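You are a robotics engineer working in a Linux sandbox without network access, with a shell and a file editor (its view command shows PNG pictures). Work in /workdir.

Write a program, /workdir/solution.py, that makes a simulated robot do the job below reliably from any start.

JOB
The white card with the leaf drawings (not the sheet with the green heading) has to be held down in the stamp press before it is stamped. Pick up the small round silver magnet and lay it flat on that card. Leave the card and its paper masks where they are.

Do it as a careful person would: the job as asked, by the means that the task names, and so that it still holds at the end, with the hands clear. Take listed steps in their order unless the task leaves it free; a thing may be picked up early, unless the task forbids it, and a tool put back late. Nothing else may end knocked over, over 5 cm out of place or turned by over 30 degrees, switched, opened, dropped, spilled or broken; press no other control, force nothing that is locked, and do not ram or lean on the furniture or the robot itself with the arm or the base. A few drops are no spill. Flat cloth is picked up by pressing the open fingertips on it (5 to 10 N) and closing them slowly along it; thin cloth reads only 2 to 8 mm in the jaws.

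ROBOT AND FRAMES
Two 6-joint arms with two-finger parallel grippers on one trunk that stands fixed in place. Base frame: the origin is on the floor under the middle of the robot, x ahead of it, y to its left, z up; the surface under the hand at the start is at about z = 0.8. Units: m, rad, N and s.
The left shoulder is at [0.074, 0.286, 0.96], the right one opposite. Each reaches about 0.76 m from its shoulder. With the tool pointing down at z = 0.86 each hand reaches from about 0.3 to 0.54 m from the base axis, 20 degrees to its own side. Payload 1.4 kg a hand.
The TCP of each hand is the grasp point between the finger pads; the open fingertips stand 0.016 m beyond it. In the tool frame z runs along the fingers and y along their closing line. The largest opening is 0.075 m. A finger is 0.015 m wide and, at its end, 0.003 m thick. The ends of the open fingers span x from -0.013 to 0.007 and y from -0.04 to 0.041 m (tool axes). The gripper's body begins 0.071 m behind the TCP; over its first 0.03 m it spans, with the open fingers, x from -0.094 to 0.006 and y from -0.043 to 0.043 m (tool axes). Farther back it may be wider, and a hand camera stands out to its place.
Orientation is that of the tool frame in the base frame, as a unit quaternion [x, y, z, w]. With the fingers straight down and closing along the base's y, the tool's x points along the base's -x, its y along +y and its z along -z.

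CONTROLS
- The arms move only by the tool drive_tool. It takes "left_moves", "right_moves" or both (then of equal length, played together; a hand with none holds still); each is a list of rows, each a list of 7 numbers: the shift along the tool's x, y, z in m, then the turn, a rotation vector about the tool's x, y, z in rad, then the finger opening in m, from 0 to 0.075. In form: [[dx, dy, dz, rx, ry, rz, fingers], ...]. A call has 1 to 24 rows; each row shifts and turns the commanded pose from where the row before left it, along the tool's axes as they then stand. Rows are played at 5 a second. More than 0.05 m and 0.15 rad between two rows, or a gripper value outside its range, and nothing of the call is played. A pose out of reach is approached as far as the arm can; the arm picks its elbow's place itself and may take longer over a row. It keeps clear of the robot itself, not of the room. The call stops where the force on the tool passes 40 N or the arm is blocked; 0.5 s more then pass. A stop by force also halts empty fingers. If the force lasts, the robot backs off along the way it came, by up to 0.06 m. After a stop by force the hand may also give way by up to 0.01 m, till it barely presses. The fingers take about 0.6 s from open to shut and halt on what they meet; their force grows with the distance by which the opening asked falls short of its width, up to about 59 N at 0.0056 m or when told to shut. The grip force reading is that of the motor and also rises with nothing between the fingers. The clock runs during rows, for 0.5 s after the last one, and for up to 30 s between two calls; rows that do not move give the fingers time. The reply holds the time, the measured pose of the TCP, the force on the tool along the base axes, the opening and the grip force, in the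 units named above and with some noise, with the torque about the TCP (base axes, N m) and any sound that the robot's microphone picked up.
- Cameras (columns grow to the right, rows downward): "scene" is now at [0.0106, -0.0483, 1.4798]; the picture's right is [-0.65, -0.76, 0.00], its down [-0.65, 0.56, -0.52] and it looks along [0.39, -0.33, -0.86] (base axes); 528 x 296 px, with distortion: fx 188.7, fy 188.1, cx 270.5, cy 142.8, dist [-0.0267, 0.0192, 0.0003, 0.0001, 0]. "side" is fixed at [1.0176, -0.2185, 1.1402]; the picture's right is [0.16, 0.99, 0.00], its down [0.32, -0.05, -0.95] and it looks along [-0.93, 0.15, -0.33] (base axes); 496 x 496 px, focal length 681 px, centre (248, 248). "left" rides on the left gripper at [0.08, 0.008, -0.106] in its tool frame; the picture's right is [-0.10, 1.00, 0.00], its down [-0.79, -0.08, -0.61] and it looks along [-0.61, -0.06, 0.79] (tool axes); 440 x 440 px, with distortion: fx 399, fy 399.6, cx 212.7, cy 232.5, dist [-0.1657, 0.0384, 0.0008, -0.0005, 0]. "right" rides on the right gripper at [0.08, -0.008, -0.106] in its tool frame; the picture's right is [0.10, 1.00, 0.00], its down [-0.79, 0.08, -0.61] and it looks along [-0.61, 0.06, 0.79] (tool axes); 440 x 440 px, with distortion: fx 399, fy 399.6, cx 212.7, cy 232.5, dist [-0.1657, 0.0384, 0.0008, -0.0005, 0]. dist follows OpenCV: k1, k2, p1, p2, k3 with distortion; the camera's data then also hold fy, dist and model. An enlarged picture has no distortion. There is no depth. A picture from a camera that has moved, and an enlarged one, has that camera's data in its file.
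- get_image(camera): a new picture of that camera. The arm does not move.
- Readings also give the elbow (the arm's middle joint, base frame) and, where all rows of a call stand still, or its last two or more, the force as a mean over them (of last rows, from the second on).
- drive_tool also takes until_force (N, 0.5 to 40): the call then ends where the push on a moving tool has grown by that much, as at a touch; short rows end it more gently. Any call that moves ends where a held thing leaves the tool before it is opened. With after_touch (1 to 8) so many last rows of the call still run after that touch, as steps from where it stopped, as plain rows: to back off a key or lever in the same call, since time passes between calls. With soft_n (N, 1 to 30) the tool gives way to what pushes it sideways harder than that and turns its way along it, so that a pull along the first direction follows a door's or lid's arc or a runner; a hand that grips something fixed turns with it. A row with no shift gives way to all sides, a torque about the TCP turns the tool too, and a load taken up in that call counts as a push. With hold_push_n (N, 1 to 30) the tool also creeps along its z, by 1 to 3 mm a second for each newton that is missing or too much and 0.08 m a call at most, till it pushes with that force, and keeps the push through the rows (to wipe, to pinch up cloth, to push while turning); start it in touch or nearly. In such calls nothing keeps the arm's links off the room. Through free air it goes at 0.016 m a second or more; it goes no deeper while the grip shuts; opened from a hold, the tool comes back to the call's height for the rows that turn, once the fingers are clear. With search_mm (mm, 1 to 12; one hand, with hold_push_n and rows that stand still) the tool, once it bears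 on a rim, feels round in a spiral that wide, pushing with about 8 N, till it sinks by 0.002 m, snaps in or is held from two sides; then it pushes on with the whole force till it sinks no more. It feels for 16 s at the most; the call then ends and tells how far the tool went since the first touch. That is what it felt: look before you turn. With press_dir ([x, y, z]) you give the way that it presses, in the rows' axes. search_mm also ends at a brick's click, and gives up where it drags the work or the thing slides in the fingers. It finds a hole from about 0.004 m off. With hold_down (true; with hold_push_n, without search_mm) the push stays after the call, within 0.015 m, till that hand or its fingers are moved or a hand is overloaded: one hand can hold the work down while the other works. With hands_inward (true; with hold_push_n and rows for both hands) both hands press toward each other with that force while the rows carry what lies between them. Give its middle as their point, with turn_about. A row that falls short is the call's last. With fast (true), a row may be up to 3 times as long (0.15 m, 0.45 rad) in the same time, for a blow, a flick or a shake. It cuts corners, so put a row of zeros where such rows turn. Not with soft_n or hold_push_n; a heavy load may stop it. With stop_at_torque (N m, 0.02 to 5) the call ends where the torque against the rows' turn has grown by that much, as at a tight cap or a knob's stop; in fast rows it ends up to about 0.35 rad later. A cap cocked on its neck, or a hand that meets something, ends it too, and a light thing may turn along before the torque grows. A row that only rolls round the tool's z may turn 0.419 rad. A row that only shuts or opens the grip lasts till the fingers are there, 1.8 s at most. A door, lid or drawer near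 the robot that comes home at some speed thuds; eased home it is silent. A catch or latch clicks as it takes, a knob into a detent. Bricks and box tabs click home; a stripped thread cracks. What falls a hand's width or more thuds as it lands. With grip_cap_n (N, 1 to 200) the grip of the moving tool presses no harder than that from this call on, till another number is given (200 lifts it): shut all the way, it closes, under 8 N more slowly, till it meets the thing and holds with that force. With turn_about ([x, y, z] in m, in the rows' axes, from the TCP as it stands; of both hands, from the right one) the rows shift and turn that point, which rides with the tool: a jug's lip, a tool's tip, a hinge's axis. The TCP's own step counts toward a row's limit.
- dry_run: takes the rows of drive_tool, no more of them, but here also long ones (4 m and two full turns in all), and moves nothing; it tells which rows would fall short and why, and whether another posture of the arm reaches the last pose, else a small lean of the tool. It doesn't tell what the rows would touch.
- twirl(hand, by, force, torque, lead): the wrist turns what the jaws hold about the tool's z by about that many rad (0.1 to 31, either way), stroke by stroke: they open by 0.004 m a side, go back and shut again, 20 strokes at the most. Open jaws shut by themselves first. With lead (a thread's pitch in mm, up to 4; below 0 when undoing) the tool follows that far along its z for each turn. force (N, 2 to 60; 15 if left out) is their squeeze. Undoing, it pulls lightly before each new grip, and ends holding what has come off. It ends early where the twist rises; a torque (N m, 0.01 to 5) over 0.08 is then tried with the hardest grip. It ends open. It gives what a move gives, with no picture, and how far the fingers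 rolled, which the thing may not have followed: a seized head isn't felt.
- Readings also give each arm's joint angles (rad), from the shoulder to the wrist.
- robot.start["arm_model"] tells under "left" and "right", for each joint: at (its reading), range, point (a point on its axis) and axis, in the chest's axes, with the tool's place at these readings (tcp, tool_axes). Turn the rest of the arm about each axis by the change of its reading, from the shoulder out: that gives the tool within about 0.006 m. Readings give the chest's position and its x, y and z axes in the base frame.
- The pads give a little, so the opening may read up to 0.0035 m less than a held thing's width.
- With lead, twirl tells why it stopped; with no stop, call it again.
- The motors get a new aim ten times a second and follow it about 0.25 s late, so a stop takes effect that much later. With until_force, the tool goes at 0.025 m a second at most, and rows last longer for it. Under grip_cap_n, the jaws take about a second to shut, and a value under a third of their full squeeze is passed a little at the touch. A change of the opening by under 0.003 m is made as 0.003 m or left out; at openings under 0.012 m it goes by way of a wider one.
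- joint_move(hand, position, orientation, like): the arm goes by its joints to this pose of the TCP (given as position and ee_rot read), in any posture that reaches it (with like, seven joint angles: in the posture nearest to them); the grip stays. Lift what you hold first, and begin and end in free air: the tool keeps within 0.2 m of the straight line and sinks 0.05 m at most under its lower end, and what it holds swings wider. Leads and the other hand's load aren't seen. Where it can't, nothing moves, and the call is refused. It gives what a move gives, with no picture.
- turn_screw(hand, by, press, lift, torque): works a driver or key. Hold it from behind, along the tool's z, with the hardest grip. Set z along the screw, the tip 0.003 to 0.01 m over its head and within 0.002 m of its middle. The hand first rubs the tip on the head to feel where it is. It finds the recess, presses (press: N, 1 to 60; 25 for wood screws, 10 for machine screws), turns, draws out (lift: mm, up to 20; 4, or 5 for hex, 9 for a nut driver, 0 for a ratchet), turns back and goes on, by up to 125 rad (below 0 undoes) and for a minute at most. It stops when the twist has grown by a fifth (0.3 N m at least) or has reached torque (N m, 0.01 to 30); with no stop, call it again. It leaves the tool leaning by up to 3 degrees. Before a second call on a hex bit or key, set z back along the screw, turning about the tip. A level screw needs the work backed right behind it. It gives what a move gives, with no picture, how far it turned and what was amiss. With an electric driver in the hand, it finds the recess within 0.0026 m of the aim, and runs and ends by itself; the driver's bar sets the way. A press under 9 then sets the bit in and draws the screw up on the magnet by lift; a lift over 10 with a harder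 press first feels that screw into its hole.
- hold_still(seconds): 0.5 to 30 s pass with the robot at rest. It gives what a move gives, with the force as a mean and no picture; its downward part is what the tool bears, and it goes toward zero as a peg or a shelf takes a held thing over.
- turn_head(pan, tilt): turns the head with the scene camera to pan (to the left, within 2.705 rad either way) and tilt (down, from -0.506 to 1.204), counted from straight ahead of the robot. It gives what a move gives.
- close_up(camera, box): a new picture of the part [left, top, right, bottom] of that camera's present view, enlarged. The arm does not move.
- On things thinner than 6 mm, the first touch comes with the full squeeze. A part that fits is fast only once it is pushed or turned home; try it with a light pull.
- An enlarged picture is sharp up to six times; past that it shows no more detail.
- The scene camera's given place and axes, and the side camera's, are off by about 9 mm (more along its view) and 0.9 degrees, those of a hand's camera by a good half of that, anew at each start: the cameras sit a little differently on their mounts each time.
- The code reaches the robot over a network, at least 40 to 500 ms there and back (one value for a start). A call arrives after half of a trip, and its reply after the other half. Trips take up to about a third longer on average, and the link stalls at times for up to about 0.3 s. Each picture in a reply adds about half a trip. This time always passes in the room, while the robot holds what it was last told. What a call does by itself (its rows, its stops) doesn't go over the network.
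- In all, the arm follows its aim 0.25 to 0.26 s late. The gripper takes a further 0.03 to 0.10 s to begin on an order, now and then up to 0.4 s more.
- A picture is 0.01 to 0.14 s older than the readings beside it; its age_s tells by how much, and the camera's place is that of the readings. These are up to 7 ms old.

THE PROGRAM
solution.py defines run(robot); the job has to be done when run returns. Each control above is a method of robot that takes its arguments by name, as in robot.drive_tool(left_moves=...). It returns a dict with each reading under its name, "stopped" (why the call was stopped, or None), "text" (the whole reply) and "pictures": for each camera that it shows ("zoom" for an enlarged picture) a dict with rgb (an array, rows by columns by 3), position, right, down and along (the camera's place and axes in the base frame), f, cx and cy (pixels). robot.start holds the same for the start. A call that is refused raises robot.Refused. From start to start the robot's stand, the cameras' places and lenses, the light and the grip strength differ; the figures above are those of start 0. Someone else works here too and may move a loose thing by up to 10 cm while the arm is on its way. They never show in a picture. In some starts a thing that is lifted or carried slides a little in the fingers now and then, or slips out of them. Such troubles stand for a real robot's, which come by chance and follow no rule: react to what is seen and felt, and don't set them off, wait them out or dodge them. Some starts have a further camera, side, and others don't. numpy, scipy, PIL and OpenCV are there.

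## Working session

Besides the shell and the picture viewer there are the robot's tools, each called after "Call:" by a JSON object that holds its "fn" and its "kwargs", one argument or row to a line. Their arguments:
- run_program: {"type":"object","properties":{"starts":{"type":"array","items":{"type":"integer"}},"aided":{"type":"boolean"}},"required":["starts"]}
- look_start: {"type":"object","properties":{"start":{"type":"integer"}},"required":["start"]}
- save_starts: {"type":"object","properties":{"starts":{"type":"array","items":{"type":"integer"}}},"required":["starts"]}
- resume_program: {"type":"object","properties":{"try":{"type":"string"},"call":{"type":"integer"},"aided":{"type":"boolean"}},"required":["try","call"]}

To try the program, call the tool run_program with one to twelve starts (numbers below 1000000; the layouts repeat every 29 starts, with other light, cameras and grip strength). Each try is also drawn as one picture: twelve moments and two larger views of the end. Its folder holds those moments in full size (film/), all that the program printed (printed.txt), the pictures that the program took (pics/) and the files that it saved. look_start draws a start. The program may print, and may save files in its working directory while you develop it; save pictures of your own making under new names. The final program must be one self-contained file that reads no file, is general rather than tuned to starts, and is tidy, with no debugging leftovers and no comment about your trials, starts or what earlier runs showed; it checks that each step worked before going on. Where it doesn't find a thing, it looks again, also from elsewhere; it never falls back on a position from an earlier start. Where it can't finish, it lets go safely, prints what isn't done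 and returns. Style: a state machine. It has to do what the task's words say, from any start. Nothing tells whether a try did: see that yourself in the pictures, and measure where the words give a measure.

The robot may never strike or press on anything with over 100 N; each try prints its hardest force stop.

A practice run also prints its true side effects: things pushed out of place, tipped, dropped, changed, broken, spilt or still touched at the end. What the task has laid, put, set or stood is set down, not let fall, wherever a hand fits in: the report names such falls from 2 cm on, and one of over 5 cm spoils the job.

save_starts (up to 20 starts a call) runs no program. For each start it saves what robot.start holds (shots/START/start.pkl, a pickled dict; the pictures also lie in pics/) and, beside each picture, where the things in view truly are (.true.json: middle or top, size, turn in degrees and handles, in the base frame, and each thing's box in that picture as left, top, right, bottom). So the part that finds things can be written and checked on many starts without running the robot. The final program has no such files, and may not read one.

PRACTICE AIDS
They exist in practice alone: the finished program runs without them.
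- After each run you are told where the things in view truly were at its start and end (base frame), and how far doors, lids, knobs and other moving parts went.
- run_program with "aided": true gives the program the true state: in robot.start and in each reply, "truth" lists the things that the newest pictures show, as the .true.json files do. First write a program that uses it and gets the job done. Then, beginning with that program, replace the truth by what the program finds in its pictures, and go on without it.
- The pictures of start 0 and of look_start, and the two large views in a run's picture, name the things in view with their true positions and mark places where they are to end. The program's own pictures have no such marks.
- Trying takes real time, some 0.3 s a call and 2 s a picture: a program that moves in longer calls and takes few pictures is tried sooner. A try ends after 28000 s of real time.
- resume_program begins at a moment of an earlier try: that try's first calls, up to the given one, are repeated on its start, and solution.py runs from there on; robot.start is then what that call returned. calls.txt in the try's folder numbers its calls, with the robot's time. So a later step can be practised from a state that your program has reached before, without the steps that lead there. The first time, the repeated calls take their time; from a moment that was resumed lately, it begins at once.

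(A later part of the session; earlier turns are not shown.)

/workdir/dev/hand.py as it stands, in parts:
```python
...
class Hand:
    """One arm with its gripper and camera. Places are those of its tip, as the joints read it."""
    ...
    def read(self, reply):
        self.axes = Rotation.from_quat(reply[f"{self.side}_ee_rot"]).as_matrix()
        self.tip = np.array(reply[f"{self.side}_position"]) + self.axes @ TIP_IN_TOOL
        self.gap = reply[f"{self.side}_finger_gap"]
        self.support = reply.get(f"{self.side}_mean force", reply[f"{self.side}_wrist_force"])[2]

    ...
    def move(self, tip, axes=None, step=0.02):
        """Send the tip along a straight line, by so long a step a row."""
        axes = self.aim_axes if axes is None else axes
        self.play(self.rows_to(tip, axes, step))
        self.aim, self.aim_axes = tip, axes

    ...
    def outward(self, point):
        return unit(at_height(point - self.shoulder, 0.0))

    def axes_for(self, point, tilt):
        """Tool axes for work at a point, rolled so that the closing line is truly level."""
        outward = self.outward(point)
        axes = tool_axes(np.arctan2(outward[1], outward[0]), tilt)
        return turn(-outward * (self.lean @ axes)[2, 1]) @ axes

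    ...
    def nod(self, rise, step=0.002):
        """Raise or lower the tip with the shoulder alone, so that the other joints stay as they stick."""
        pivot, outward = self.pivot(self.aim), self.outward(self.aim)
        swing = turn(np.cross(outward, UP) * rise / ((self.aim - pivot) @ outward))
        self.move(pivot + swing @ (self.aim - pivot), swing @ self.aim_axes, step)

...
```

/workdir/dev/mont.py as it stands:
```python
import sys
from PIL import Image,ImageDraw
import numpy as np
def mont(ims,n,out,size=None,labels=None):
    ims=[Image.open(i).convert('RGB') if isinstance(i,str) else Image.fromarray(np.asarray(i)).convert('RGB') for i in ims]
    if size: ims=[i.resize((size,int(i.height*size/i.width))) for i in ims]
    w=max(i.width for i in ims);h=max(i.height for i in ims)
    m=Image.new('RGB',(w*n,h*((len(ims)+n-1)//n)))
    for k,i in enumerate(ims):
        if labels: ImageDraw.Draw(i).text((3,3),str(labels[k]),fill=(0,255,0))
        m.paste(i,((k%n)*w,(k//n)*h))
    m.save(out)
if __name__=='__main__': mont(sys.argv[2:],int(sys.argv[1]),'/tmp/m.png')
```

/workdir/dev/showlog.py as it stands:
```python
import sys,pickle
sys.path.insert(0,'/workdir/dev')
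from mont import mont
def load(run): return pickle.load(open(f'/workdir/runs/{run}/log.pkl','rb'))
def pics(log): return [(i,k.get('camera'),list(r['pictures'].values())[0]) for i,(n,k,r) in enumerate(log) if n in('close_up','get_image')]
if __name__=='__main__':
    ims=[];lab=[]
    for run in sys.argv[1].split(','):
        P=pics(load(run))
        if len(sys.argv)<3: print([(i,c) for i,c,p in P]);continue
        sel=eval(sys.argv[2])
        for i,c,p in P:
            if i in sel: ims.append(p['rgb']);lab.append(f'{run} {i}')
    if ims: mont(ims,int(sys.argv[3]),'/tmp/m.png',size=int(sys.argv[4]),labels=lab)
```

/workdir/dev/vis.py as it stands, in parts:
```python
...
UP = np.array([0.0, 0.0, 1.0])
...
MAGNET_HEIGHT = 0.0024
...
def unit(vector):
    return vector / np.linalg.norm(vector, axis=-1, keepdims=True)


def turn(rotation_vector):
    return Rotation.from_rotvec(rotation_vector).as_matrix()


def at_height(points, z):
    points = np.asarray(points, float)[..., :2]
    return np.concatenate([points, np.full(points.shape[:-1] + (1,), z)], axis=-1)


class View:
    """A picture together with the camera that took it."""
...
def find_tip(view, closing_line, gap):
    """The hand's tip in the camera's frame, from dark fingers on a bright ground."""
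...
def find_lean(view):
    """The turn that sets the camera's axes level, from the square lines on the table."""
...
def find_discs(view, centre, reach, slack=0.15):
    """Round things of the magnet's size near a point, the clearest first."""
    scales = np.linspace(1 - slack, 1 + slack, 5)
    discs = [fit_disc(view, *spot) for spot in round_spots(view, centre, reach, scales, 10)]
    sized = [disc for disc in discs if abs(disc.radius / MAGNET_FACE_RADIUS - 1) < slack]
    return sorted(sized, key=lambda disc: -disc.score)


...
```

```bash
cd /workdir; cat > dev/t9.py <<'E'
import re,glob,numpy as np
for f in sorted(glob.glob('runs/005*/out.txt')):
    L=open(f).read().split('\n');z0=np.median([float(l.split()[4]) for l in L if re.match(r'RES -?\d',l)])
    seqs=[[]]
    for l in L:
        if 'down lag' in l: w=l.split();seqs[-1].append((float(w[2]),(float(w[4])-z0)*1000,float(w[6])))
        elif seqs[-1]: seqs.append([])
    seqs=[s for s in seqs if s]
    air=np.array([x for s in seqs for x in s if x[1]>2])
    print(f,'air lag',np.percentile(air[:,0],[5,50,95,100]),'f',np.percentile(air[:,2],[5,50,95,100]))
    print('  end',[(s[-1][0],s[-1][2]) for s in seqs])
E
python3 dev/t9.py; grep -B14 halted runs/005_start5/out.txt | cut -c1-150
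cat > dev/t10.py <<'E'
import sys;sys.path.insert(0,'/workdir/dev')
from vis import *
from showlog import load
for run in ['003_start0','003_start1','003_start2','003_start4','005_start5','005_start6','005_start7']:
    log=load(run);tc=None
    for i,(n,k,r) in enumerate(log):
        if 'left_position' in r: last=r
        if n=='close_up' and k['camera'] in('left','right'):
            h=k['camera'];v=View(r['pictures']['zoom']);R=Rotation.from_quat(last[h+'_ee_rot']).as_matrix()
            if tc is None: tc=find_tip(v,R[:,1],last[h+'_finger_gap']);continue
            if (run<'004' and i==42) or (run>'004' and i+1<len(log) and 'grip_cap_n' in log[i+1][1] and (run=='005_start5' or i<30)):
                L=find_lean(v);v.axes=L@v.axes;v.position=-v.axes@tc;d=find_discs(v,UP*MAGNET_HEIGHT,.025,.2)[0];A=L@R
                print(run,i,'tilt %.1f roll %.1f'%(np.degrees(np.arccos(-A[2,2])),np.degrees(A[2,1])),'off %.1f'%(1000*d.centre@unit(at_height(A[:,2],0))))
E
python3 dev/t10.py
cat > dev/exp4.py <<'E'
OUT=open('out.txt','w')
def pr(*a): print(*a,file=OUT,flush=True)
def run(robot):
    m=np.array([.55,.1,.86])
    H=Hand(robot,'left');fw=H.outward(m);lf=np.cross(UP,fw)
    H.move(m,H.axes_for(m,np.radians(27)),.03)
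    def swing(pivot,rv,step):
        S=turn(rv);H.move(pivot+S@(H.aim-pivot),S@H.aim_axes,step)
    for name in ['wrist','base','shoulder']:
      for step in [.01,.0006]:
        out=[];t0=H.tip
        for sg in [1]*9+[-1]*9:
            d=sg*.002
            if name=='wrist': swing(H.aim+H.aim_axes@[-.047,0,-.256],-lf*d/.25,step);out.append((H.tip-t0)@fw)
            if name=='base': swing(H.shoulder,UP*d/.53,step);out.append((H.tip-t0)@lf)
            if name=='shoulder': H.nod(-d*1.5,step);out.append(-(H.tip-t0)[2])
        pr(name,step,(np.array(out)*1000).round(1).tolist())
E
cat dev/vis.py dev/hand.py dev/exp4.py > solution.py
```

```text
runs/005_start5/out.txt air lag [-2.675  3.55   6.55   7.1  ] f [-0.3    0.65   1.625  1.7  ]
  end [(4.6, 0.9), (8.8, 3.9), (12.5, 4.6), (2.4, -0.1), (12.9, 4.5), (9.6, 3.1), (11.3, 2.7), (8.9, 2.3), (18.1, 5.4), (7.2, 2.2), (7.9, 2.8), (11.7, 2.8)]
runs/005_start6/out.txt air lag [-7.2   1.4   5.84  7.5 ] f [-0.51  0.6   1.84  2.2 ]
  end [(17.8, 5.0), (12.7, 2.0), (4.6, 1.0), (12.2, 3.2), (12.5, 2.4), (9.4, 3.8), (5.7, 2.1), (10.0, 2.6), (15.2, 5.9), (10.0, 3.7), (8.8, 2.8), (5.3, 2.7), (12.8, 5.2), (15.6, 5.3)]
runs/005_start7/out.txt air lag [-5.295  2.8    6.775  7.7  ] f [-0.2    0.8    1.655  1.9  ]
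  end [(10.9, 3.0), (11.1, 2.7), (11.0, 3.6), (11.3, 1.7), (14.1, 5.0), (11.0, 3.2), (12.0, 4.7), (9.8, 2.7), (8.2, 4.0), (8.2, 2.2), (15.6, 6.1), (7.5, 2.3), (7.1, 3.5), (5.9, 2.7), (5.3, 3.4), (5.5, 2.5)]
RES     put 0.0173 (array([0.549, 0.053, 0.803]), 0)
hover Disc(centre=array([0.5597, 0.0418, 0.804 ]), radius=np.float64(0.009419605160637787), score=np.float64(0.9666666666666667)) [0.5545 0.0453 0.808
   line -3.1 -7.1 clear 9.2
   line -1.2 -2.2 clear 4.7
   line 0.2 0.1 clear 3.1
   down lag -4.5 z 0.8088 f 0.1 [554.1  45.1]
   down lag -1.6 z 0.8087 f 1.9 [554.1  45.2]
   down lag 1.2 z 0.8085 f 0.6 [553.1  45.9]
   down lag 3.9 z 0.8082 f 1.5 [553.5  45.1]
   down lag 6.8 z 0.8081 f 2.8 [553.6  45.3]
   down lag 9.5 z 0.8078 f 2.8 [553.5  44.9]
   down lag 12.4 z 0.8077 f 3.8 [553.5  44.9]
   down lag 15.2 z 0.8075 f 3.3 [553.7  45.4]
   down lag 18.1 z 0.8074 f 5.4 [553.7  45.3]
RES halted stopped in row 2 (left hand): the held thing left the tool; the commanded pose is now the measured one (array([0.523, 0.065, 0.803]), 0)
003_start0 42 tilt 25.6 roll 1.2 off -5.0
003_start1 42 tilt 21.4 roll 1.9 off -3.9
003_start2 42 tilt 24.3 roll 1.1 off -4.0
003_start4 42 tilt 22.1 roll -0.9 off -3.1
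005_start5 17 tilt 24.7 roll -0.3 off -9.6
005_start5 38 tilt 23.8 roll -0.3 off 5.7
005_start5 60 tilt 23.8 roll -0.2 off 3.0
005_start5 96 tilt 24.2 roll -0.2 off 8.4
005_start5 117 tilt 24.2 roll -0.6 off 5.5
005_start5 139 tilt 24.1 roll -0.3 off 1.6
005_start5 169 tilt 25.0 roll -0.0 off -4.5
005_start5 192 tilt 23.9 roll 0.1 off 10.2
005_start5 213 tilt 23.8 roll -0.1 off 8.9
005_start5 227 tilt 25.2 roll 0.0 off -7.7
005_start6 18 tilt 25.9 roll 0.0 off 3.1
005_start7 20 tilt 22.4 roll 0.3 off 2.6
```

Call:
{"fn": "run_program", "kwargs": {
  "starts": [5,7],
  "aided": true
}}

```text
start 5: the program ran to its end; ended at 190 s after 109 calls; force stops 0; side effects: none; picture: runs/006_start5/film.png
truly, at the start (base frame, m): round magnet middle [0.55, 0.05, 0.803], turned -90.0 degrees; leaf card middle [0.43, -0.065, 0.809], turned -90.0 degrees; clear press lid middle [0.43, -0.232, 0.811], turned to 180.6 degrees (shut 0.0, open 180.0); beech leaf mask middle [0.429, -0.094, 0.809], turned -90.0 degrees; round acorn mask middle [0.409, -0.071, 0.808], turned -90.0 degrees; slim acorn mask middle [0.399, -0.052, 0.808], turned -90.0 degrees; stamp press middle [0.43, -0.072, 0.808], turned -90.0 degrees; big acorn mask middle [0.376, -0.041, 0.808], turned -90.0 degrees; maple leaf mask middle [0.474, -0.086, 0.809], turned -90.0 degrees; birch leaf mask middle [0.443, -0.055, 0.809], turned -90.0 degrees; bent tweezers middle [0.577, -0.267, 0.81], turned 7.0 degrees; tweezers leg middle [0.573, -0.261, 0.807], turned to -0.0 degrees (shut 0.0, open 4.0); scrap dish middle [0.525, -0.415, 0.815], turned -90.0 degrees; woodgrain stamp middle [0.62, -0.318, 0.804], turned -87.0 degrees; rust card base middle [0.565, 0.325, 0.8],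 turned -93.0 degrees; small acorn mask middle [0.662, -0.083, 0.802], turned -115.0 degrees
truly, at the end (base frame, m): round magnet middle [0.55, 0.05, 0.803], turned -90.0 degrees; leaf card middle [0.43, -0.065, 0.809], turned -90.0 degrees; clear press lid middle [0.43, -0.232, 0.811], turned to 180.6 degrees (shut 0.0, open 180.0); birch leaf mask middle [0.443, -0.055, 0.809], turned -90.0 degrees; beech leaf mask middle [0.429, -0.094, 0.809], turned -90.0 degrees; round acorn mask middle [0.409, -0.071, 0.808], turned -90.0 degrees; maple leaf mask middle [0.474, -0.086, 0.809], turned -90.0 degrees; stamp press middle [0.43, -0.072, 0.808], turned -90.0 degrees; slim acorn mask middle [0.399, -0.052, 0.808], turned -90.0 degrees; big acorn mask middle [0.376, -0.041, 0.808], turned -90.0 degrees; rust card base middle [0.565, 0.325, 0.8], turned -93.0 degrees; small acorn mask middle [0.662, -0.083, 0.802], turned -115.0 degrees; black craft mat middle [0.713, -0.063, 0.801], turned -90.0 degrees; orange ink pad lid middle [0.788, -0.005, 0.815], turned -99.0 degrees; orange ink pad middle [0.788, -0.005, 0.809], turned -99.0 degrees; bent tweezers middle [0.577, -0.267, 0.81], turned 7.0 degrees
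truly, parts that move: clear press lid turns from 0 (shut) to 180 (open) degrees: 180.6 at the start, 180.6 to 180.6 on the way, 180.6 at the end; tweezers leg turns from 0 (shut) to 4 (open) degrees: -0 at the start, -0 to -0 on the way, -0 at the end

start 7: the program ran to its end; ended at 184 s after 109 calls; force stops 0; side effects: none; picture: runs/006_start7/film.png
truly, at the start (base frame, m): round magnet middle [0.55, 0.1, 0.803], turned -90.0 degrees; leaf card middle [0.43, -0.015, 0.809], turned -90.0 degrees; big acorn mask middle [0.376, 0.009, 0.808], turned -90.0 degrees; slim acorn mask middle [0.399, -0.002, 0.808], turned -90.0 degrees; round acorn mask middle [0.409, -0.021, 0.808], turned -90.0 degrees; birch leaf mask middle [0.443, -0.005, 0.809], turned -90.0 degrees; stamp press middle [0.43, -0.022, 0.808], turned -90.0 degrees; beech leaf mask middle [0.429, -0.044, 0.809], turned -90.0 degrees; clear press lid middle [0.43, -0.182, 0.811], turned to 180.6 degrees (shut 0.0, open 180.0); maple leaf mask middle [0.474, -0.035, 0.809], turned -90.0 degrees; rust card base middle [0.565, 0.375, 0.8], turned -93.0 degrees; bent tweezers middle [0.577, -0.217, 0.81], turned 7.0 degrees; tweezers leg middle [0.573, -0.211, 0.807], turned to -0.0 degrees (shut 0.0, open 4.0); scrap dish middle [0.525, -0.365, 0.815], turned -90.0 degrees
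truly, at the end (base frame, m): round magnet middle [0.55, 0.1, 0.803], turned -90.0 degrees; leaf card middle [0.43, -0.015, 0.809], turned -90.0 degrees; birch leaf mask middle [0.443, -0.005, 0.809], turned -90.0 degrees; maple leaf mask middle [0.474, -0.035, 0.809], turned -90.0 degrees; stamp press middle [0.43, -0.022, 0.808], turned -90.0 degrees; slim acorn mask middle [0.399, -0.002, 0.808], turned -90.0 degrees; round acorn mask middle [0.409, -0.021, 0.808], turned -90.0 degrees; beech leaf mask middle [0.429, -0.044, 0.809], turned -90.0 degrees; big acorn mask middle [0.376, 0.009, 0.808], turned -90.0 degrees; black craft mat middle [0.714, -0.013, 0.801], turned -90.0 degrees; orange ink pad lid middle [0.788, 0.045, 0.815], turned -99.0 degrees; orange ink pad middle [0.788, 0.045, 0.809], turned -99.0 degrees; rust card base middle [0.565, 0.375, 0.8], turned -93.0 degrees; clear press lid middle [0.43, -0.182, 0.811], turned to 180.6 degrees (shut 0.0, open 180.0); brown ink pad lid middle [0.785, -0.055, 0.815], turned -84.0 degrees; brown ink pad middle [0.785, -0.055, 0.809], turned -84.0 degrees
truly, parts that move: clear press lid turns from 0 (shut) to 180 (open) degrees: 180.6 at the start, 180.6 to 180.6 on the way, 180.6 at the end; tweezers leg turns from 0 (shut) to 4 (open) degrees: -0 at the start, -0 to -0 on the way, -0 at the end
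```

```bash
cd /workdir; cat runs/006*/out.txt
```

```text
wrist 0.01 [5.2, 8.7, 9.1, 10.1, 11.7, 15.1, 18.0, 18.3, 21.0, 19.0, 18.2, 15.9, 13.3, 11.4, 10.5, 10.2, 6.0, 4.1]
wrist 0.0006 [0.7, 2.8, 6.2, 6.4, 9.7, 12.4, 13.9, 15.6, 17.1, 15.6, 12.8, 12.8, 10.2, 6.8, 5.9, 3.9, 3.0, -0.5]
base 0.01 [1.3, 3.1, 4.3, 7.2, 9.0, 11.1, 13.0, 16.0, 16.1, 15.7, 14.7, 13.7, 12.4, 9.9, 7.9, 5.6, 4.4, 2.6]
base 0.0006 [0.2, 1.2, 2.5, 4.1, 6.2, 8.5, 11.2, 12.0, 14.9, 14.1, 12.3, 12.0, 9.4, 7.5, 5.3, 3.9, 2.6, -0.6]
shoulder 0.01 [0.9, 2.0, 2.3, 4.7, 7.1, 13.1, 13.0, 14.6, 19.1, 19.0, 19.1, 18.4, 18.0, 17.6, 14.5, 11.9, 11.3, 6.7]
shoulder 0.0006 [0.5, 0.2, -0.0, 0.2, 1.3, 2.6, 8.8, 9.1, 11.1, 11.1, 9.8, 10.0, 10.8, 10.8, 9.8, 7.0, 3.7, 1.6]
wrist 0.01 [4.7, 5.2, 6.8, 6.9, 10.6, 12.5, 14.7, 16.6, 18.0, 17.0, 17.0, 11.8, 9.9, 7.8, 5.1, 5.1, 3.1, 1.8]
wrist 0.0006 [-0.7, 1.5, 1.8, 6.7, 8.7, 11.2, 13.5, 14.1, 16.6, 15.8, 13.7, 10.6, 10.5, 8.1, 4.1, 3.5, 1.5, -1.3]
base 0.01 [0.6, 1.7, 3.7, 5.2, 7.6, 10.5, 12.4, 14.3, 16.6, 16.1, 14.5, 13.4, 12.4, 10.2, 8.3, 6.0, 5.0, 3.1]
base 0.0006 [0.1, 0.8, 2.2, 3.4, 4.9, 7.0, 9.2, 10.6, 12.7, 12.4, 10.9, 9.9, 9.2, 8.2, 6.6, 4.0, 1.5, -0.8]
shoulder 0.01 [0.8, 0.6, 3.9, 3.9, 6.8, 12.5, 14.9, 18.1, 20.9, 20.0, 19.6, 18.8, 18.8, 18.7, 18.6, 13.1, 12.4, 9.8]
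shoulder 0.0006 [-0.2, -1.8, -0.4, -0.3, 0.1, 1.0, 3.9, 8.2, 11.1, 10.3, 9.4, 8.1, 7.2, 6.6, 7.1, 2.7, 1.9, -2.3]
```

```bash
cd /workdir && ls dev runs && cat dev/vis.py
```

```text
dev:
exp1.py
exp2.py
exp3.py
exp4.py
hand.py
kin.py
mont.py
rec.py
showlog.py
t1.py
t10.py
t2.py
t3.py
t4.py
t5.py
t6.py
t7.py
t8.py
t9.py
vis.py

runs:
002_start2
003_start0
003_start1
003_start2
003_start4
004_start0
004_start2
005_start5
005_start6
005_start7
006_start5
006_start7
"""Pick up the round magnet and lay it flat on the leaf card in the stamp press.

The head camera finds card and magnet roughly. The hand camera then measures
everything against the hand's own fingertips, and heights are felt by touch.
Lengths are in metres, angles in radians and forces in newtons.
"""
from collections import namedtuple

import cv2
import numpy as np
from scipy import ndimage
from scipy.optimize import least_squares
from scipy.spatial.transform import Rotation

UP = np.array([0.0, 0.0, 1.0])

# The things.
TABLE_Z = 0.801
CARD_Z = TABLE_Z + 0.008
CARD_SIZE = np.array([0.140, 0.108])
MAGNET_RADIUS = 0.0095
MAGNET_FACE_RADIUS = 0.00895
MAGNET_HEIGHT = 0.0024

# The hand. Its "tip" is the point midway between the fingertips' camera-side corners.
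TIP_IN_TOOL = np.array([0.003, 0.0, 0.0155])
TIP_THICKNESS = 0.0034

Disc = namedtuple("Disc", "centre radius score")
Card = namedtuple("Card", "centre axes")


def unit(vector):
    return vector / np.linalg.norm(vector, axis=-1, keepdims=True)


def turn(rotation_vector):
    return Rotation.from_rotvec(rotation_vector).as_matrix()


def at_height(points, z):
    points = np.asarray(points, float)[..., :2]
    return np.concatenate([points, np.full(points.shape[:-1] + (1,), z)], axis=-1)


class View:
    """A picture together with the camera that took it."""

    def __init__(self, picture):
        self.rgb = np.ascontiguousarray(picture["rgb"], dtype=np.uint8)
        self.position = np.array(picture["position"], float)
        axes = np.column_stack([picture["right"], picture["down"], picture["along"]])
        self.axes = Rotation.from_matrix(axes).as_matrix()
        self.focal = float(picture["f"])
        self.middle = np.array([picture["cx"], picture["cy"]], float)
        self.size = np.array(self.rgb.shape[1::-1])

    def pixels(self, points):
        local = (np.asarray(points) - self.position) @ self.axes
        return self.middle + self.focal * local[..., :2] / np.maximum(local[..., 2:], 1e-3)

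    def local_rays(self, pixels):
        return unit(at_height((np.asarray(pixels) - self.middle) / self.focal, 1.0))

    def slide(self, point, z):
        """Where the line of sight through the point meets the height z."""
        ray = point - self.position
        return self.position + ray * (z - self.position[2]) / ray[2]

    def sample(self, points):
        """Colours at a grid of points, and which of the points are in the picture."""
        pixels = self.pixels(points).astype(np.float32)
        seen = np.all((pixels >= 1) & (pixels <= self.size - 2), axis=-1)
        colours = cv2.remap(self.rgb.astype(np.float32), pixels, None, cv2.INTER_LINEAR,
                            borderMode=cv2.BORDER_REPLICATE)
        return colours, seen

    def plan(self, centre, reach, step):
        """A level square round the centre as seen from above: points, colours, seen."""
        offsets = np.arange(-reach, reach, step)
        points = centre + at_height(np.stack(np.meshgrid(offsets, offsets), axis=-1), 0.0)
        return (points, *self.sample(points))


def find_tip(view, closing_line, gap):
    """The hand's tip in the camera's frame, from dark fingers on a bright ground."""
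    grey = cv2.GaussianBlur(view.rgb.max(axis=2), (0, 0), 0.8)
    dark, bright = np.percentile(grey, [2, 60])
    labels = ndimage.label(grey < (dark + bright) / 2)[0]
    fingers = np.isin(labels, labels[-3]) & (labels > 0)
    if bright - dark < 40 or not fingers.any():
        return None
    closing = view.axes.T @ closing_line
    pixels = np.stack(np.indices(grey.shape)[::-1], axis=-1)
    outward = pixels @ unit(np.array([closing[1], -closing[0]])) / view.focal
    labels, count = ndimage.label(ndimage.binary_opening(fingers & (outward > outward[fingers].max() - 0.04)))
    if count != 2:
        return None
    ends = [pixels[end & (outward > outward[end].max() - 0.004)].mean(axis=0) for end in (labels == 1, labels == 2)]
    first, second = view.local_rays(sorted(ends, key=lambda end: end[0]))
    span = closing * (gap + TIP_THICKNESS)
    ranges = np.linalg.lstsq(np.column_stack([-first, second]), span, rcond=None)[0]
    if np.linalg.norm(ranges[1] * second - ranges[0] * first - span) > 0.05 * gap:
        return None
    return (ranges[0] * first + ranges[1] * second) / 2


def find_lean(view):
    """The turn that sets the camera's axes level, from the square lines on the table."""
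    segments = cv2.createLineSegmentDetector().detect(cv2.cvtColor(view.rgb, cv2.COLOR_RGB2GRAY))[0]
    if segments is None:
        return None
    ends = view.local_rays(segments.reshape(-1, 2, 2)) @ view.axes.T
    normals, middles = np.cross(ends[:, 0], ends[:, 1]), unit(ends.sum(axis=1))
    lengths = np.linalg.norm(normals, axis=1) * view.focal
    keep = (lengths > 14) & (middles[:, 2] < -0.2)
    normals, middles, lengths = unit(normals[keep]), middles[keep], np.minimum(lengths[keep], 80)
    if len(lengths) < 30:
        return None

    def misfits(guess):
        lines = (turn([guess[0], guess[1], 0]).T @ turn(guess[2] * UP))[:, :2]
        return normals @ lines / np.sqrt(1.001 - (middles @ lines) ** 2)

    def nearer_misfit(guess):
        both = misfits(guess)
        return both[np.arange(len(both)), np.abs(both).argmin(axis=1)] * lengths

    def support(guess):
        return np.sum(lengths / (1 + (nearer_misfit(guess) / 0.5) ** 2))

    guesses = []
    for about_x in np.linspace(-0.15, 0.15, 11):
        for about_y in np.linspace(-0.15, 0.15, 11):
            level = normals @ turn([about_x, about_y, 0]).T
            heading = np.angle(np.sum(lengths * np.exp(4j * np.arctan2(level[:, 1], level[:, 0])))) / 4
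            guesses += [[about_x, about_y, heading + extra] for extra in (-0.03, 0, 0.03)]
    best = least_squares(nearer_misfit, max(guesses, key=support), loss="cauchy", f_scale=0.3).x
    agreeing = (np.abs(misfits(best)) * lengths[:, None] < 0.6).sum(axis=0)
    if agreeing.min() < 15 or agreeing.sum() < 0.4 * len(lengths) or np.hypot(*best[:2]) > 0.22:
        return None
    return turn([best[0], best[1], 0])


def edge_field(colours, blur):
    """Edges as complex numbers of twice their direction, of size 0 (none) to 1 (clear)."""
    smooth = cv2.GaussianBlur(colours, (0, 0), blur)
    slope = cv2.Scharr(smooth, -1, 1, 0) + 1j * cv2.Scharr(smooth, -1, 0, 1)
    field = np.mean((slope / 32) ** 2, axis=2)
    return field / (np.abs(field) + 9.0)


def round_spots(view, centre, reach, scales, count):
    """The most ring-like places of about the magnet's size, as (point, radius)."""
    step = 0.0007
    points, colours, seen = view.plan(centre, reach, step)
    field = edge_field(colours, 1.0) * ndimage.binary_erosion(seen, iterations=3)
    radii = MAGNET_FACE_RADIUS * np.asarray(scales)
    span = np.arange(-22, 23)
    grid = span[None, :] + 1j * span[:, None]
    answers = []
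    for radius in radii:
        ring = np.exp(-0.5 * (np.abs(grid) - radius / step) ** 2)
        kernel = ring / ring.sum() * np.exp(2j * np.angle(grid))
        answers.append(cv2.filter2D(field.real, -1, kernel.real) + cv2.filter2D(field.imag, -1, kernel.imag))
    best, which = np.max(answers, axis=0), np.argmax(answers, axis=0)
    peaks = np.argwhere((best == ndimage.maximum_filter(best, 11)) & (best > 0.15))
    peaks = sorted(map(tuple, peaks), key=lambda peak: -best[peak])[:count]
    return [(points[peak], radii[which[peak]]) for peak in peaks]


def spokes_at(angles):
    return np.stack([np.cos(angles), np.sin(angles), np.zeros_like(angles)], axis=-1)


def contrast(view, points, directions):
    """How much the colour changes across each point of a grid, over about a pixel."""
    half_step = directions * max(0.0003, 0.6 * np.linalg.norm(points[0, 0] - view.position) / view.focal)
    (ahead, seen), (behind, _) = view.sample(points + half_step), view.sample(points - half_step)
    return np.linalg.norm(cv2.GaussianBlur(ahead - behind, (0, 0), 1.0), axis=2) * seen


def fit_disc(view, centre, radius):
    """Fit a circle to the far side of a disc's top; its score is the share of rim seen all round."""
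    away = centre - view.position
    spokes = spokes_at(np.arctan2(away[1], away[0]) + np.linspace(-1.9, 1.9, 80))[:, None]
    for band in (0.002, 0.0015):
        points = centre + spokes * (radius + np.arange(-band, band, 0.0001))[:, None]
        rim = points[np.arange(len(spokes)), contrast(view, points, spokes).argmax(axis=1), :2]
        fit = least_squares(lambda circle: np.linalg.norm(rim - circle[:2], axis=1) - circle[2],
                            [*centre[:2], radius], loss="cauchy", f_scale=0.0003, x_scale=0.001).x
        centre, radius = at_height(fit, centre[2]), fit[2]
    spokes = spokes_at(np.linspace(0, 2 * np.pi, 120, endpoint=False))[:, None]
    points = centre + spokes * (radius + np.linspace(-0.0007, 0.0007, 11))[:, None]
    across, along = (np.mean(contrast(view, points, way) ** 2, axis=1) for way in (spokes, np.cross(UP, spokes)))
    return Disc(centre, radius, np.mean(across > 6 * along + 40))


def find_discs(view, centre, reach, slack=0.15):
    """Round things of the magnet's size near a point, the clearest first."""
    scales = np.linspace(1 - slack, 1 + slack, 5)
    discs = [fit_disc(view, *spot) for spot in round_spots(view, centre, reach, scales, 10)]
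    sized = [disc for disc in discs if abs(disc.radius / MAGNET_FACE_RADIUS - 1) < slack]
    return sorted(sized, key=lambda disc: -disc.score)


def whiteness(colours):
    return cv2.GaussianBlur(colours.min(axis=2), (0, 0), 0.8)


def has_rulers(view, card):
    """Whether the press's yellow rulers lie beyond both ends of the card."""
    along, across = np.meshgrid(np.arange(0.070, 0.102, 0.002), np.linspace(-0.04, 0.04, 15))
    for sign in (-1, 1):
        colours = view.sample(card.centre + np.stack([sign * along, across], axis=-1) @ card.axes)[0]
        red, green, blue = np.moveaxis(colours, 2, 0)
        if np.mean((red > 70) & (green > 0.5 * red) & (blue < 0.62 * green), axis=0).max() < 0.6:
            return False
    return True


def find_card(view, centre, reach):
    """The white rectangle of the card's size that lies in the press."""
    step = 0.001
    points, colours, seen = view.plan(at_height(centre, CARD_Z), reach, step)
    white = whiteness(colours) * seen
    found = []
    for level in np.linspace(0.35, 0.85, 6) * np.percentile(white, 99.5):
        patch = cv2.morphologyEx(np.uint8(white > level), cv2.MORPH_OPEN, np.ones((3, 3), np.uint8))
        for outline in cv2.findContours(patch, cv2.RETR_LIST, cv2.CHAIN_APPROX_SIMPLE)[0]:
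            area = cv2.contourArea(outline) * step ** 2
            if not 0.65 < area / CARD_SIZE.prod() < 1.3:
                continue
            corners = points[0, 0] + at_height(cv2.boxPoints(cv2.minAreaRect(outline)) * step, 0.0)
            sides = np.array(sorted(np.diff(corners[:3], axis=0), key=np.linalg.norm, reverse=True))
            size = np.linalg.norm(sides, axis=1)
            misfit, card = np.abs(size / CARD_SIZE - 1).max(), Card(corners.mean(axis=0), unit(sides))
            if misfit < 0.12 and area > 0.75 * size.prod() and has_rulers(view, card):
                found.append((misfit - area / size.prod(), card))
    return min(found, key=lambda pair: pair[0])[1] if found else None


def inside_by(card, points):
    """How far points lie within the card's edges."""
    return np.min(CARD_SIZE / 2 - np.abs((points - card.centre) @ card.axes.T), axis=-1)


def bare_room(view, card):
    """Points round the card, each one's distance from masks and edges, and the share of card seen."""
    step = 0.001
    points, colours, seen = view.plan(card.centre, 0.13, step)
    white, expected = whiteness(colours), (inside_by(card, points) > 0) & seen
    if not expected.any():
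        return points, np.zeros(seen.shape), 0.0
    paper = seen & (white > 0.5 * np.percentile(white[expected], 85))
    ink = white < 0.93 * cv2.morphologyEx(white, cv2.MORPH_CLOSE, np.ones((7, 7), np.uint8))
    labels = ndimage.label(ndimage.binary_opening(paper & ~ink, iterations=2))[0]
    overlaps = np.bincount(labels[expected], minlength=2)[1:]
    bare = labels == overlaps.argmax() + 1
    return points, ndimage.distance_transform_edt(bare) * step, overlaps.max() / expected.sum()
```

```bash
cd /workdir && cat dev/hand.py && cat dev/rec.py && cat dev/exp3.py && cat dev/showlog.py && cat dev/kin.py
```

```text
class Halted(Exception):
    """A move was stopped before its end."""


def tool_axes(heading, tilt):
    """Fingers down and leaning toward the heading, with their closing line level."""
    return Rotation.from_euler("ZY", [heading, -tilt]).as_matrix() @ np.diag([-1.0, 1.0, -1.0])


class Hand:
    """One arm with its gripper and camera. Places are those of its tip, as the joints read it."""

    def __init__(self, robot, side):
        self.robot, self.side = robot, side
        self.shoulder = np.add(robot.start["chest position"], robot.start["arm_model"][side]["point"][0])
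        self.camera = View(robot.start["pictures"][side])
        self.lean = np.eye(3)
        self.tip_in_camera = None
        self.read(robot.start)
        self.aim, self.aim_axes, self.opening = self.tip, self.axes, min(self.gap, 0.075)

    def read(self, reply):
        self.axes = Rotation.from_quat(reply[f"{self.side}_ee_rot"]).as_matrix()
        self.tip = np.array(reply[f"{self.side}_position"]) + self.axes @ TIP_IN_TOOL
        self.gap = reply[f"{self.side}_finger_gap"]
        self.support = reply.get(f"{self.side}_mean force", reply[f"{self.side}_wrist_force"])[2]

    def rows_to(self, tip, axes, step):
        shift, swing = tip - self.aim, Rotation.from_matrix(self.aim_axes.T @ axes).as_rotvec()
        count = int(max(np.linalg.norm(shift) / step, np.linalg.norm(swing) / 0.1)) + 1
        little = turn(swing / count)
        rows = []
        for index in range(count):
            now = self.aim_axes @ turn(swing * index / count)
            stride = now.T @ shift / count + TIP_IN_TOOL - little @ TIP_IN_TOOL
            rows.append([*stride.tolist(), *(swing / count).tolist(), self.opening])
        return rows

    def play(self, rows, **options):
        rows = rows + [[0.0] * 6 + [self.opening]] * 2
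        for first in range(0, len(rows), 24):
            reply = self.robot.drive_tool(**{f"{self.side}_moves": rows[first:first + 24]}, **options)
            self.read(reply)
            if reply["stopped"]:
                self.aim, self.aim_axes = self.tip, self.axes
                raise Halted(reply["stopped"])

    def move(self, tip, axes=None, step=0.02):
        """Send the tip along a straight line, by so long a step a row."""
        axes = self.aim_axes if axes is None else axes
        self.play(self.rows_to(tip, axes, step))
        self.aim, self.aim_axes = tip, axes

    def set_jaws(self, opening, rows=1, **options):
        way = np.linspace(min(self.gap, 0.075), opening, rows + 1)[1:]
        self.opening = opening
        self.play([[0.0] * 6 + [float(gap)] for gap in way], **options)

    def outward(self, point):
        return unit(at_height(point - self.shoulder, 0.0))

    def axes_for(self, point, tilt):
        """Tool axes for work at a point, rolled so that the closing line is truly level."""
        outward = self.outward(point)
        axes = tool_axes(np.arctan2(outward[1], outward[0]), tilt)
        return turn(-outward * (self.lean @ axes)[2, 1]) @ axes

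    def landing(self, z):
        """Where the tip meets the height z when the shoulder alone lowers the arm."""
        way = np.cross(np.cross(UP, self.outward(self.tip)), self.tip - self.pivot(self.tip))
        return self.tip + way * (z - self.tip[2]) / way[2]

    def pivot(self, point):
        return self.shoulder + 0.02 * self.outward(point) + 0.041 * UP

    def nod(self, rise, step=0.002):
        """Raise or lower the tip with the shoulder alone, so that the other joints stay as they stick."""
        pivot, outward = self.pivot(self.aim), self.outward(self.aim)
        swing = turn(np.cross(outward, UP) * rise / ((self.aim - pivot) @ outward))
        self.move(pivot + swing @ (self.aim - pivot), swing @ self.aim_axes, step)

    def line_up(self, target, tolerance):
        """Work off the joints' lag till lowering the arm would land the tip on the target."""
        for _ in range(10):
            miss, outward = target - self.landing(target[2]), self.outward(target)
            clearance = self.tip[2] - target[2]
            pr('   line',((miss@outward)*1000).round(1),((miss@np.cross(UP,outward))*1000).round(1),'clear %.1f'%(clearance*1000))
            if abs(miss @ outward) < tolerance and np.linalg.norm(miss) < 2 * tolerance:
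                return
            self.move(self.aim + miss + UP * max(0.0, 0.007 - clearance), step=0.005)

    def touch_down(self, lowest):
        """Sink in short steps till something bears the hand; False if nothing has by that height."""
        heights = [self.tip[2]]
        while self.tip[2] > lowest and self.tip[2] - self.aim[2] < 0.04:
            self.nod(-0.003)
            heights.append(self.tip[2])
            pr('   down lag %.1f z %.4f f %.1f'%((self.tip[2]-self.aim[2])*1000,self.tip[2],self.support),(self.landing(.802)[:2]*1000).round(1))
            stalled = len(heights) > 2 and heights[-3] - heights[-1] < 0.0015
            if stalled and (heights[0] - heights[-1] > 0.003 or self.support > 5.0):
                return True
        return False

    def close_up(self, middle, half):
        low = np.clip(middle - half, 0, self.camera.size - 2 * half)
        box = [int(edge) for edge in (*low, *(low + 2 * half))]
        return View(self.robot.close_up(camera=self.side, box=box)["pictures"]["zoom"])

    def calibrate(self):
        """See where the fingertips are from the camera."""
        view = self.close_up(self.camera.middle - [0, 0.15 * self.camera.focal], 0.36 * self.camera.focal)
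        self.tip_in_camera = find_tip(view, self.axes[:, 1], self.gap)
        return self.tip_in_camera is not None

    def look(self, wide):
        """A picture round the fingertips, its camera set level and placed from the tip."""
        tip_pixel = self.camera.middle + self.camera.focal * self.tip_in_camera[:2] / self.tip_in_camera[2]
        half = (0.45 if wide else 0.2) * self.camera.size.min()
        view = self.close_up(tip_pixel - [0, 0.3 * half], half)
        lean = find_lean(view) if wide else None
        if lean is not None:
            self.lean = lean
        view.axes = self.lean @ view.axes
        view.position = self.tip - view.axes @ self.tip_in_camera
        return view
import pickle,time
import numpy as np
from scipy.spatial.transform import Rotation as Rot
np.set_printoptions(precision=4,suppress=True,linewidth=160)
class Rec:
    def __init__(s,robot):
        s._r=robot;s.start=robot.start;s.Refused=robot.Refused;s.log=[('start',{},robot.start)]
    def __getattr__(s,n):
        f=getattr(s._r,n)
        def g(**k):
            r=f(**k);s.log.append((n,k,r));return r
        return g
    def save(s):
        pickle.dump(s.log,open('log.pkl','wb'))
OUT=open('out.txt','w')
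def pr(*a): print(*a,file=OUT,flush=True)
def run(robot):
    robot=Rec(robot)
    try: go(robot)
    finally: robot.save()
def go(robot):
    def truth():
        t=[t for t in robot.log[-1][2]['truth'] if t['name']=='round magnet'][0];return np.array(t['centre']),t['tilt']
    m=truth()[0]
    H=Hand(robot,'left' if m[1]>0 else 'right');s=np.sign(H.shoulder[1])
    H.opening=.065
    H.move(at_height(H.shoulder+.25*spokes_at(s*.5),.89),tool_axes(s*.5,0),.04)
    pr(H.calibrate(),H.tip_in_camera)
    tilt=np.radians(27);m0=m
    for ahead,force in [(3,12),(5,12),(1,12),(7,12),(5,30),(1,30),(-1,12),(9,12),(7,30),(-3,12)]:
      try:
        m=truth()[0]+[0,0,.001]
        if not(.51<m[0]<.58): pr('RES out',m);break
        fw=H.outward(m);lf=np.cross(UP,fw)
        H.opening=.034
        H.move(m+.03*UP,H.axes_for(m,tilt),.03)
        v=H.look(True);D=find_discs(v,m,.04,.2)[0]
        H.move(D.centre+.01*UP,H.axes_for(m,tilt),.005)
        v=H.look(False);D=find_discs(v,D.centre,.03,.2)[0]
        if D.score<.7: pr('RES no disc',truth());continue
        c=v.position+(D.centre-v.position)*MAGNET_FACE_RADIUS/D.radius
        pr('hover',D,c,H.tip)
        H.line_up(c-UP*MAGNET_HEIGHT-fw*ahead/1000,.001)
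        H.touch_down(.78)
        v=H.look(False);D=find_discs(v,H.tip+UP*MAGNET_HEIGHT,.025,.2)[0]
        off=(D.centre-H.tip)*1000;z0=H.tip[2];t0=H.tip
        H.set_jaws(0,3,grip_cap_n=force);g=H.gap;t1=H.tip
        H.nod(.045,.005)
        v=H.look(False);D2=find_discs(v,H.tip+UP*MAGNET_HEIGHT,.025,.2);g2=H.gap;tr=truth()
        off2=(D2[0].centre-H.tip)*1000 if D2 else np.zeros(3)
        pr('RES',ahead,force,'z %.4f (%.4f) off %.1f %.1f r %.2f s %.2f shift %.1f %.1f| gap %.4f %.4f held off %.1f'%(z0,c[2]-MAGNET_HEIGHT,off@fw,off@lf,D.radius*1000,D.score,(t1-t0)@fw*1000,(t1-t0)@lf*1000,g,g2,off2@fw),'tilt',tr[1])
        if g2<.01: continue
        H.nod(-.022,.005)
        H.line_up(at_height(m0,z0),.002)
        H.touch_down(.78);g3=H.gap
        H.set_jaws(.027,2)
        H.nod(.045,.005)
        pr('RES     put',g3,truth())
      except Halted as e:
        pr('RES halted',e,truth());H.move(H.aim+.03*UP)
      except IndexError: pr('RES index',truth())
import sys,pickle
sys.path.insert(0,'/workdir/dev')
from mont import mont
def load(run): return pickle.load(open(f'/workdir/runs/{run}/log.pkl','rb'))
def pics(log): return [(i,k.get('camera'),list(r['pictures'].values())[0]) for i,(n,k,r) in enumerate(log) if n in('close_up','get_image')]
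if __name__=='__main__':
    ims=[];lab=[]
    for run in sys.argv[1].split(','):
        P=pics(load(run))
        if len(sys.argv)<3: print([(i,c) for i,c,p in P]);continue
        sel=eval(sys.argv[2])
        for i,c,p in P:
            if i in sel: ims.append(p['rgb']);lab.append(f'{run} {i}')
    if ims: mont(ims,int(sys.argv[3]),'/tmp/m.png',size=int(sys.argv[4]),labels=lab)
import pickle,numpy as np
from scipy.spatial.transform import Rotation as Rot
from scipy.optimize import least_squares
np.set_printoptions(precision=4,suppress=True,linewidth=160)
def fk(m,q):
    R=np.eye(3);t=np.zeros(3)
    for a,p,d in zip(m['axis'],m['point'],np.array(q)-m['at']):
        r=Rot.from_rotvec(np.array(a)*d).as_matrix();p=np.array(p)
        t=t+R@(p-r@p);R=R@r
    return R@np.array(m['tcp'])+t+[0,0,.96],R@np.array(m['tool_axes']).T
def tool(yaw,tilt):
    return Rot.from_euler('ZY',[yaw,-tilt]).as_matrix()@np.diag([-1.,1,-1])
def ik(m,p,R):
    idx=[0,1,3,4,5,6];rg=np.array(m['range'])[idx]
    def f(x):
        q=np.zeros(7);q[idx]=x;a,b=fk(m,q)
        return np.r_[a-p,0.3*Rot.from_matrix(b@R.T).as_rotvec()]
    r=least_squares(f,np.clip(np.array(m['at'])[idx],rg[:,0]+.01,rg[:,1]-.01),bounds=(rg[:,0],rg[:,1]))
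    return r.x,np.linalg.norm(r.fun)
if __name__=='__main__':
    for s in range(20):
        d=pickle.load(open(f'shots/{s}/start.pkl','rb'))
        for h in ['left','right']:
            R=Rot.from_quat(d[h+'_ee_rot']).as_matrix();c=d['pictures'][h]
            print(s,h,R.T@(c['position']-d[h+'_position']),R.T@c['along'],R.T@c['right'],c['f'],c['cx'],c['cy'],c['rgb'].shape,c.get('dist')[:2],c.get('model'),d['pictures']['scene']['f'])
    d=pickle.load(open(f'shots/0/start.pkl','rb'));m=d['arm_model']['left']
    for tilt in [0,10,20,30,40,50]:
        for r in [.35,.4,.45,.5,.55,.6,.65]:
            q,e=ik(m,np.array([.06+r,.3,.818]),tool(0,np.radians(tilt)))
            print(tilt,r,q,round(e,4))
```

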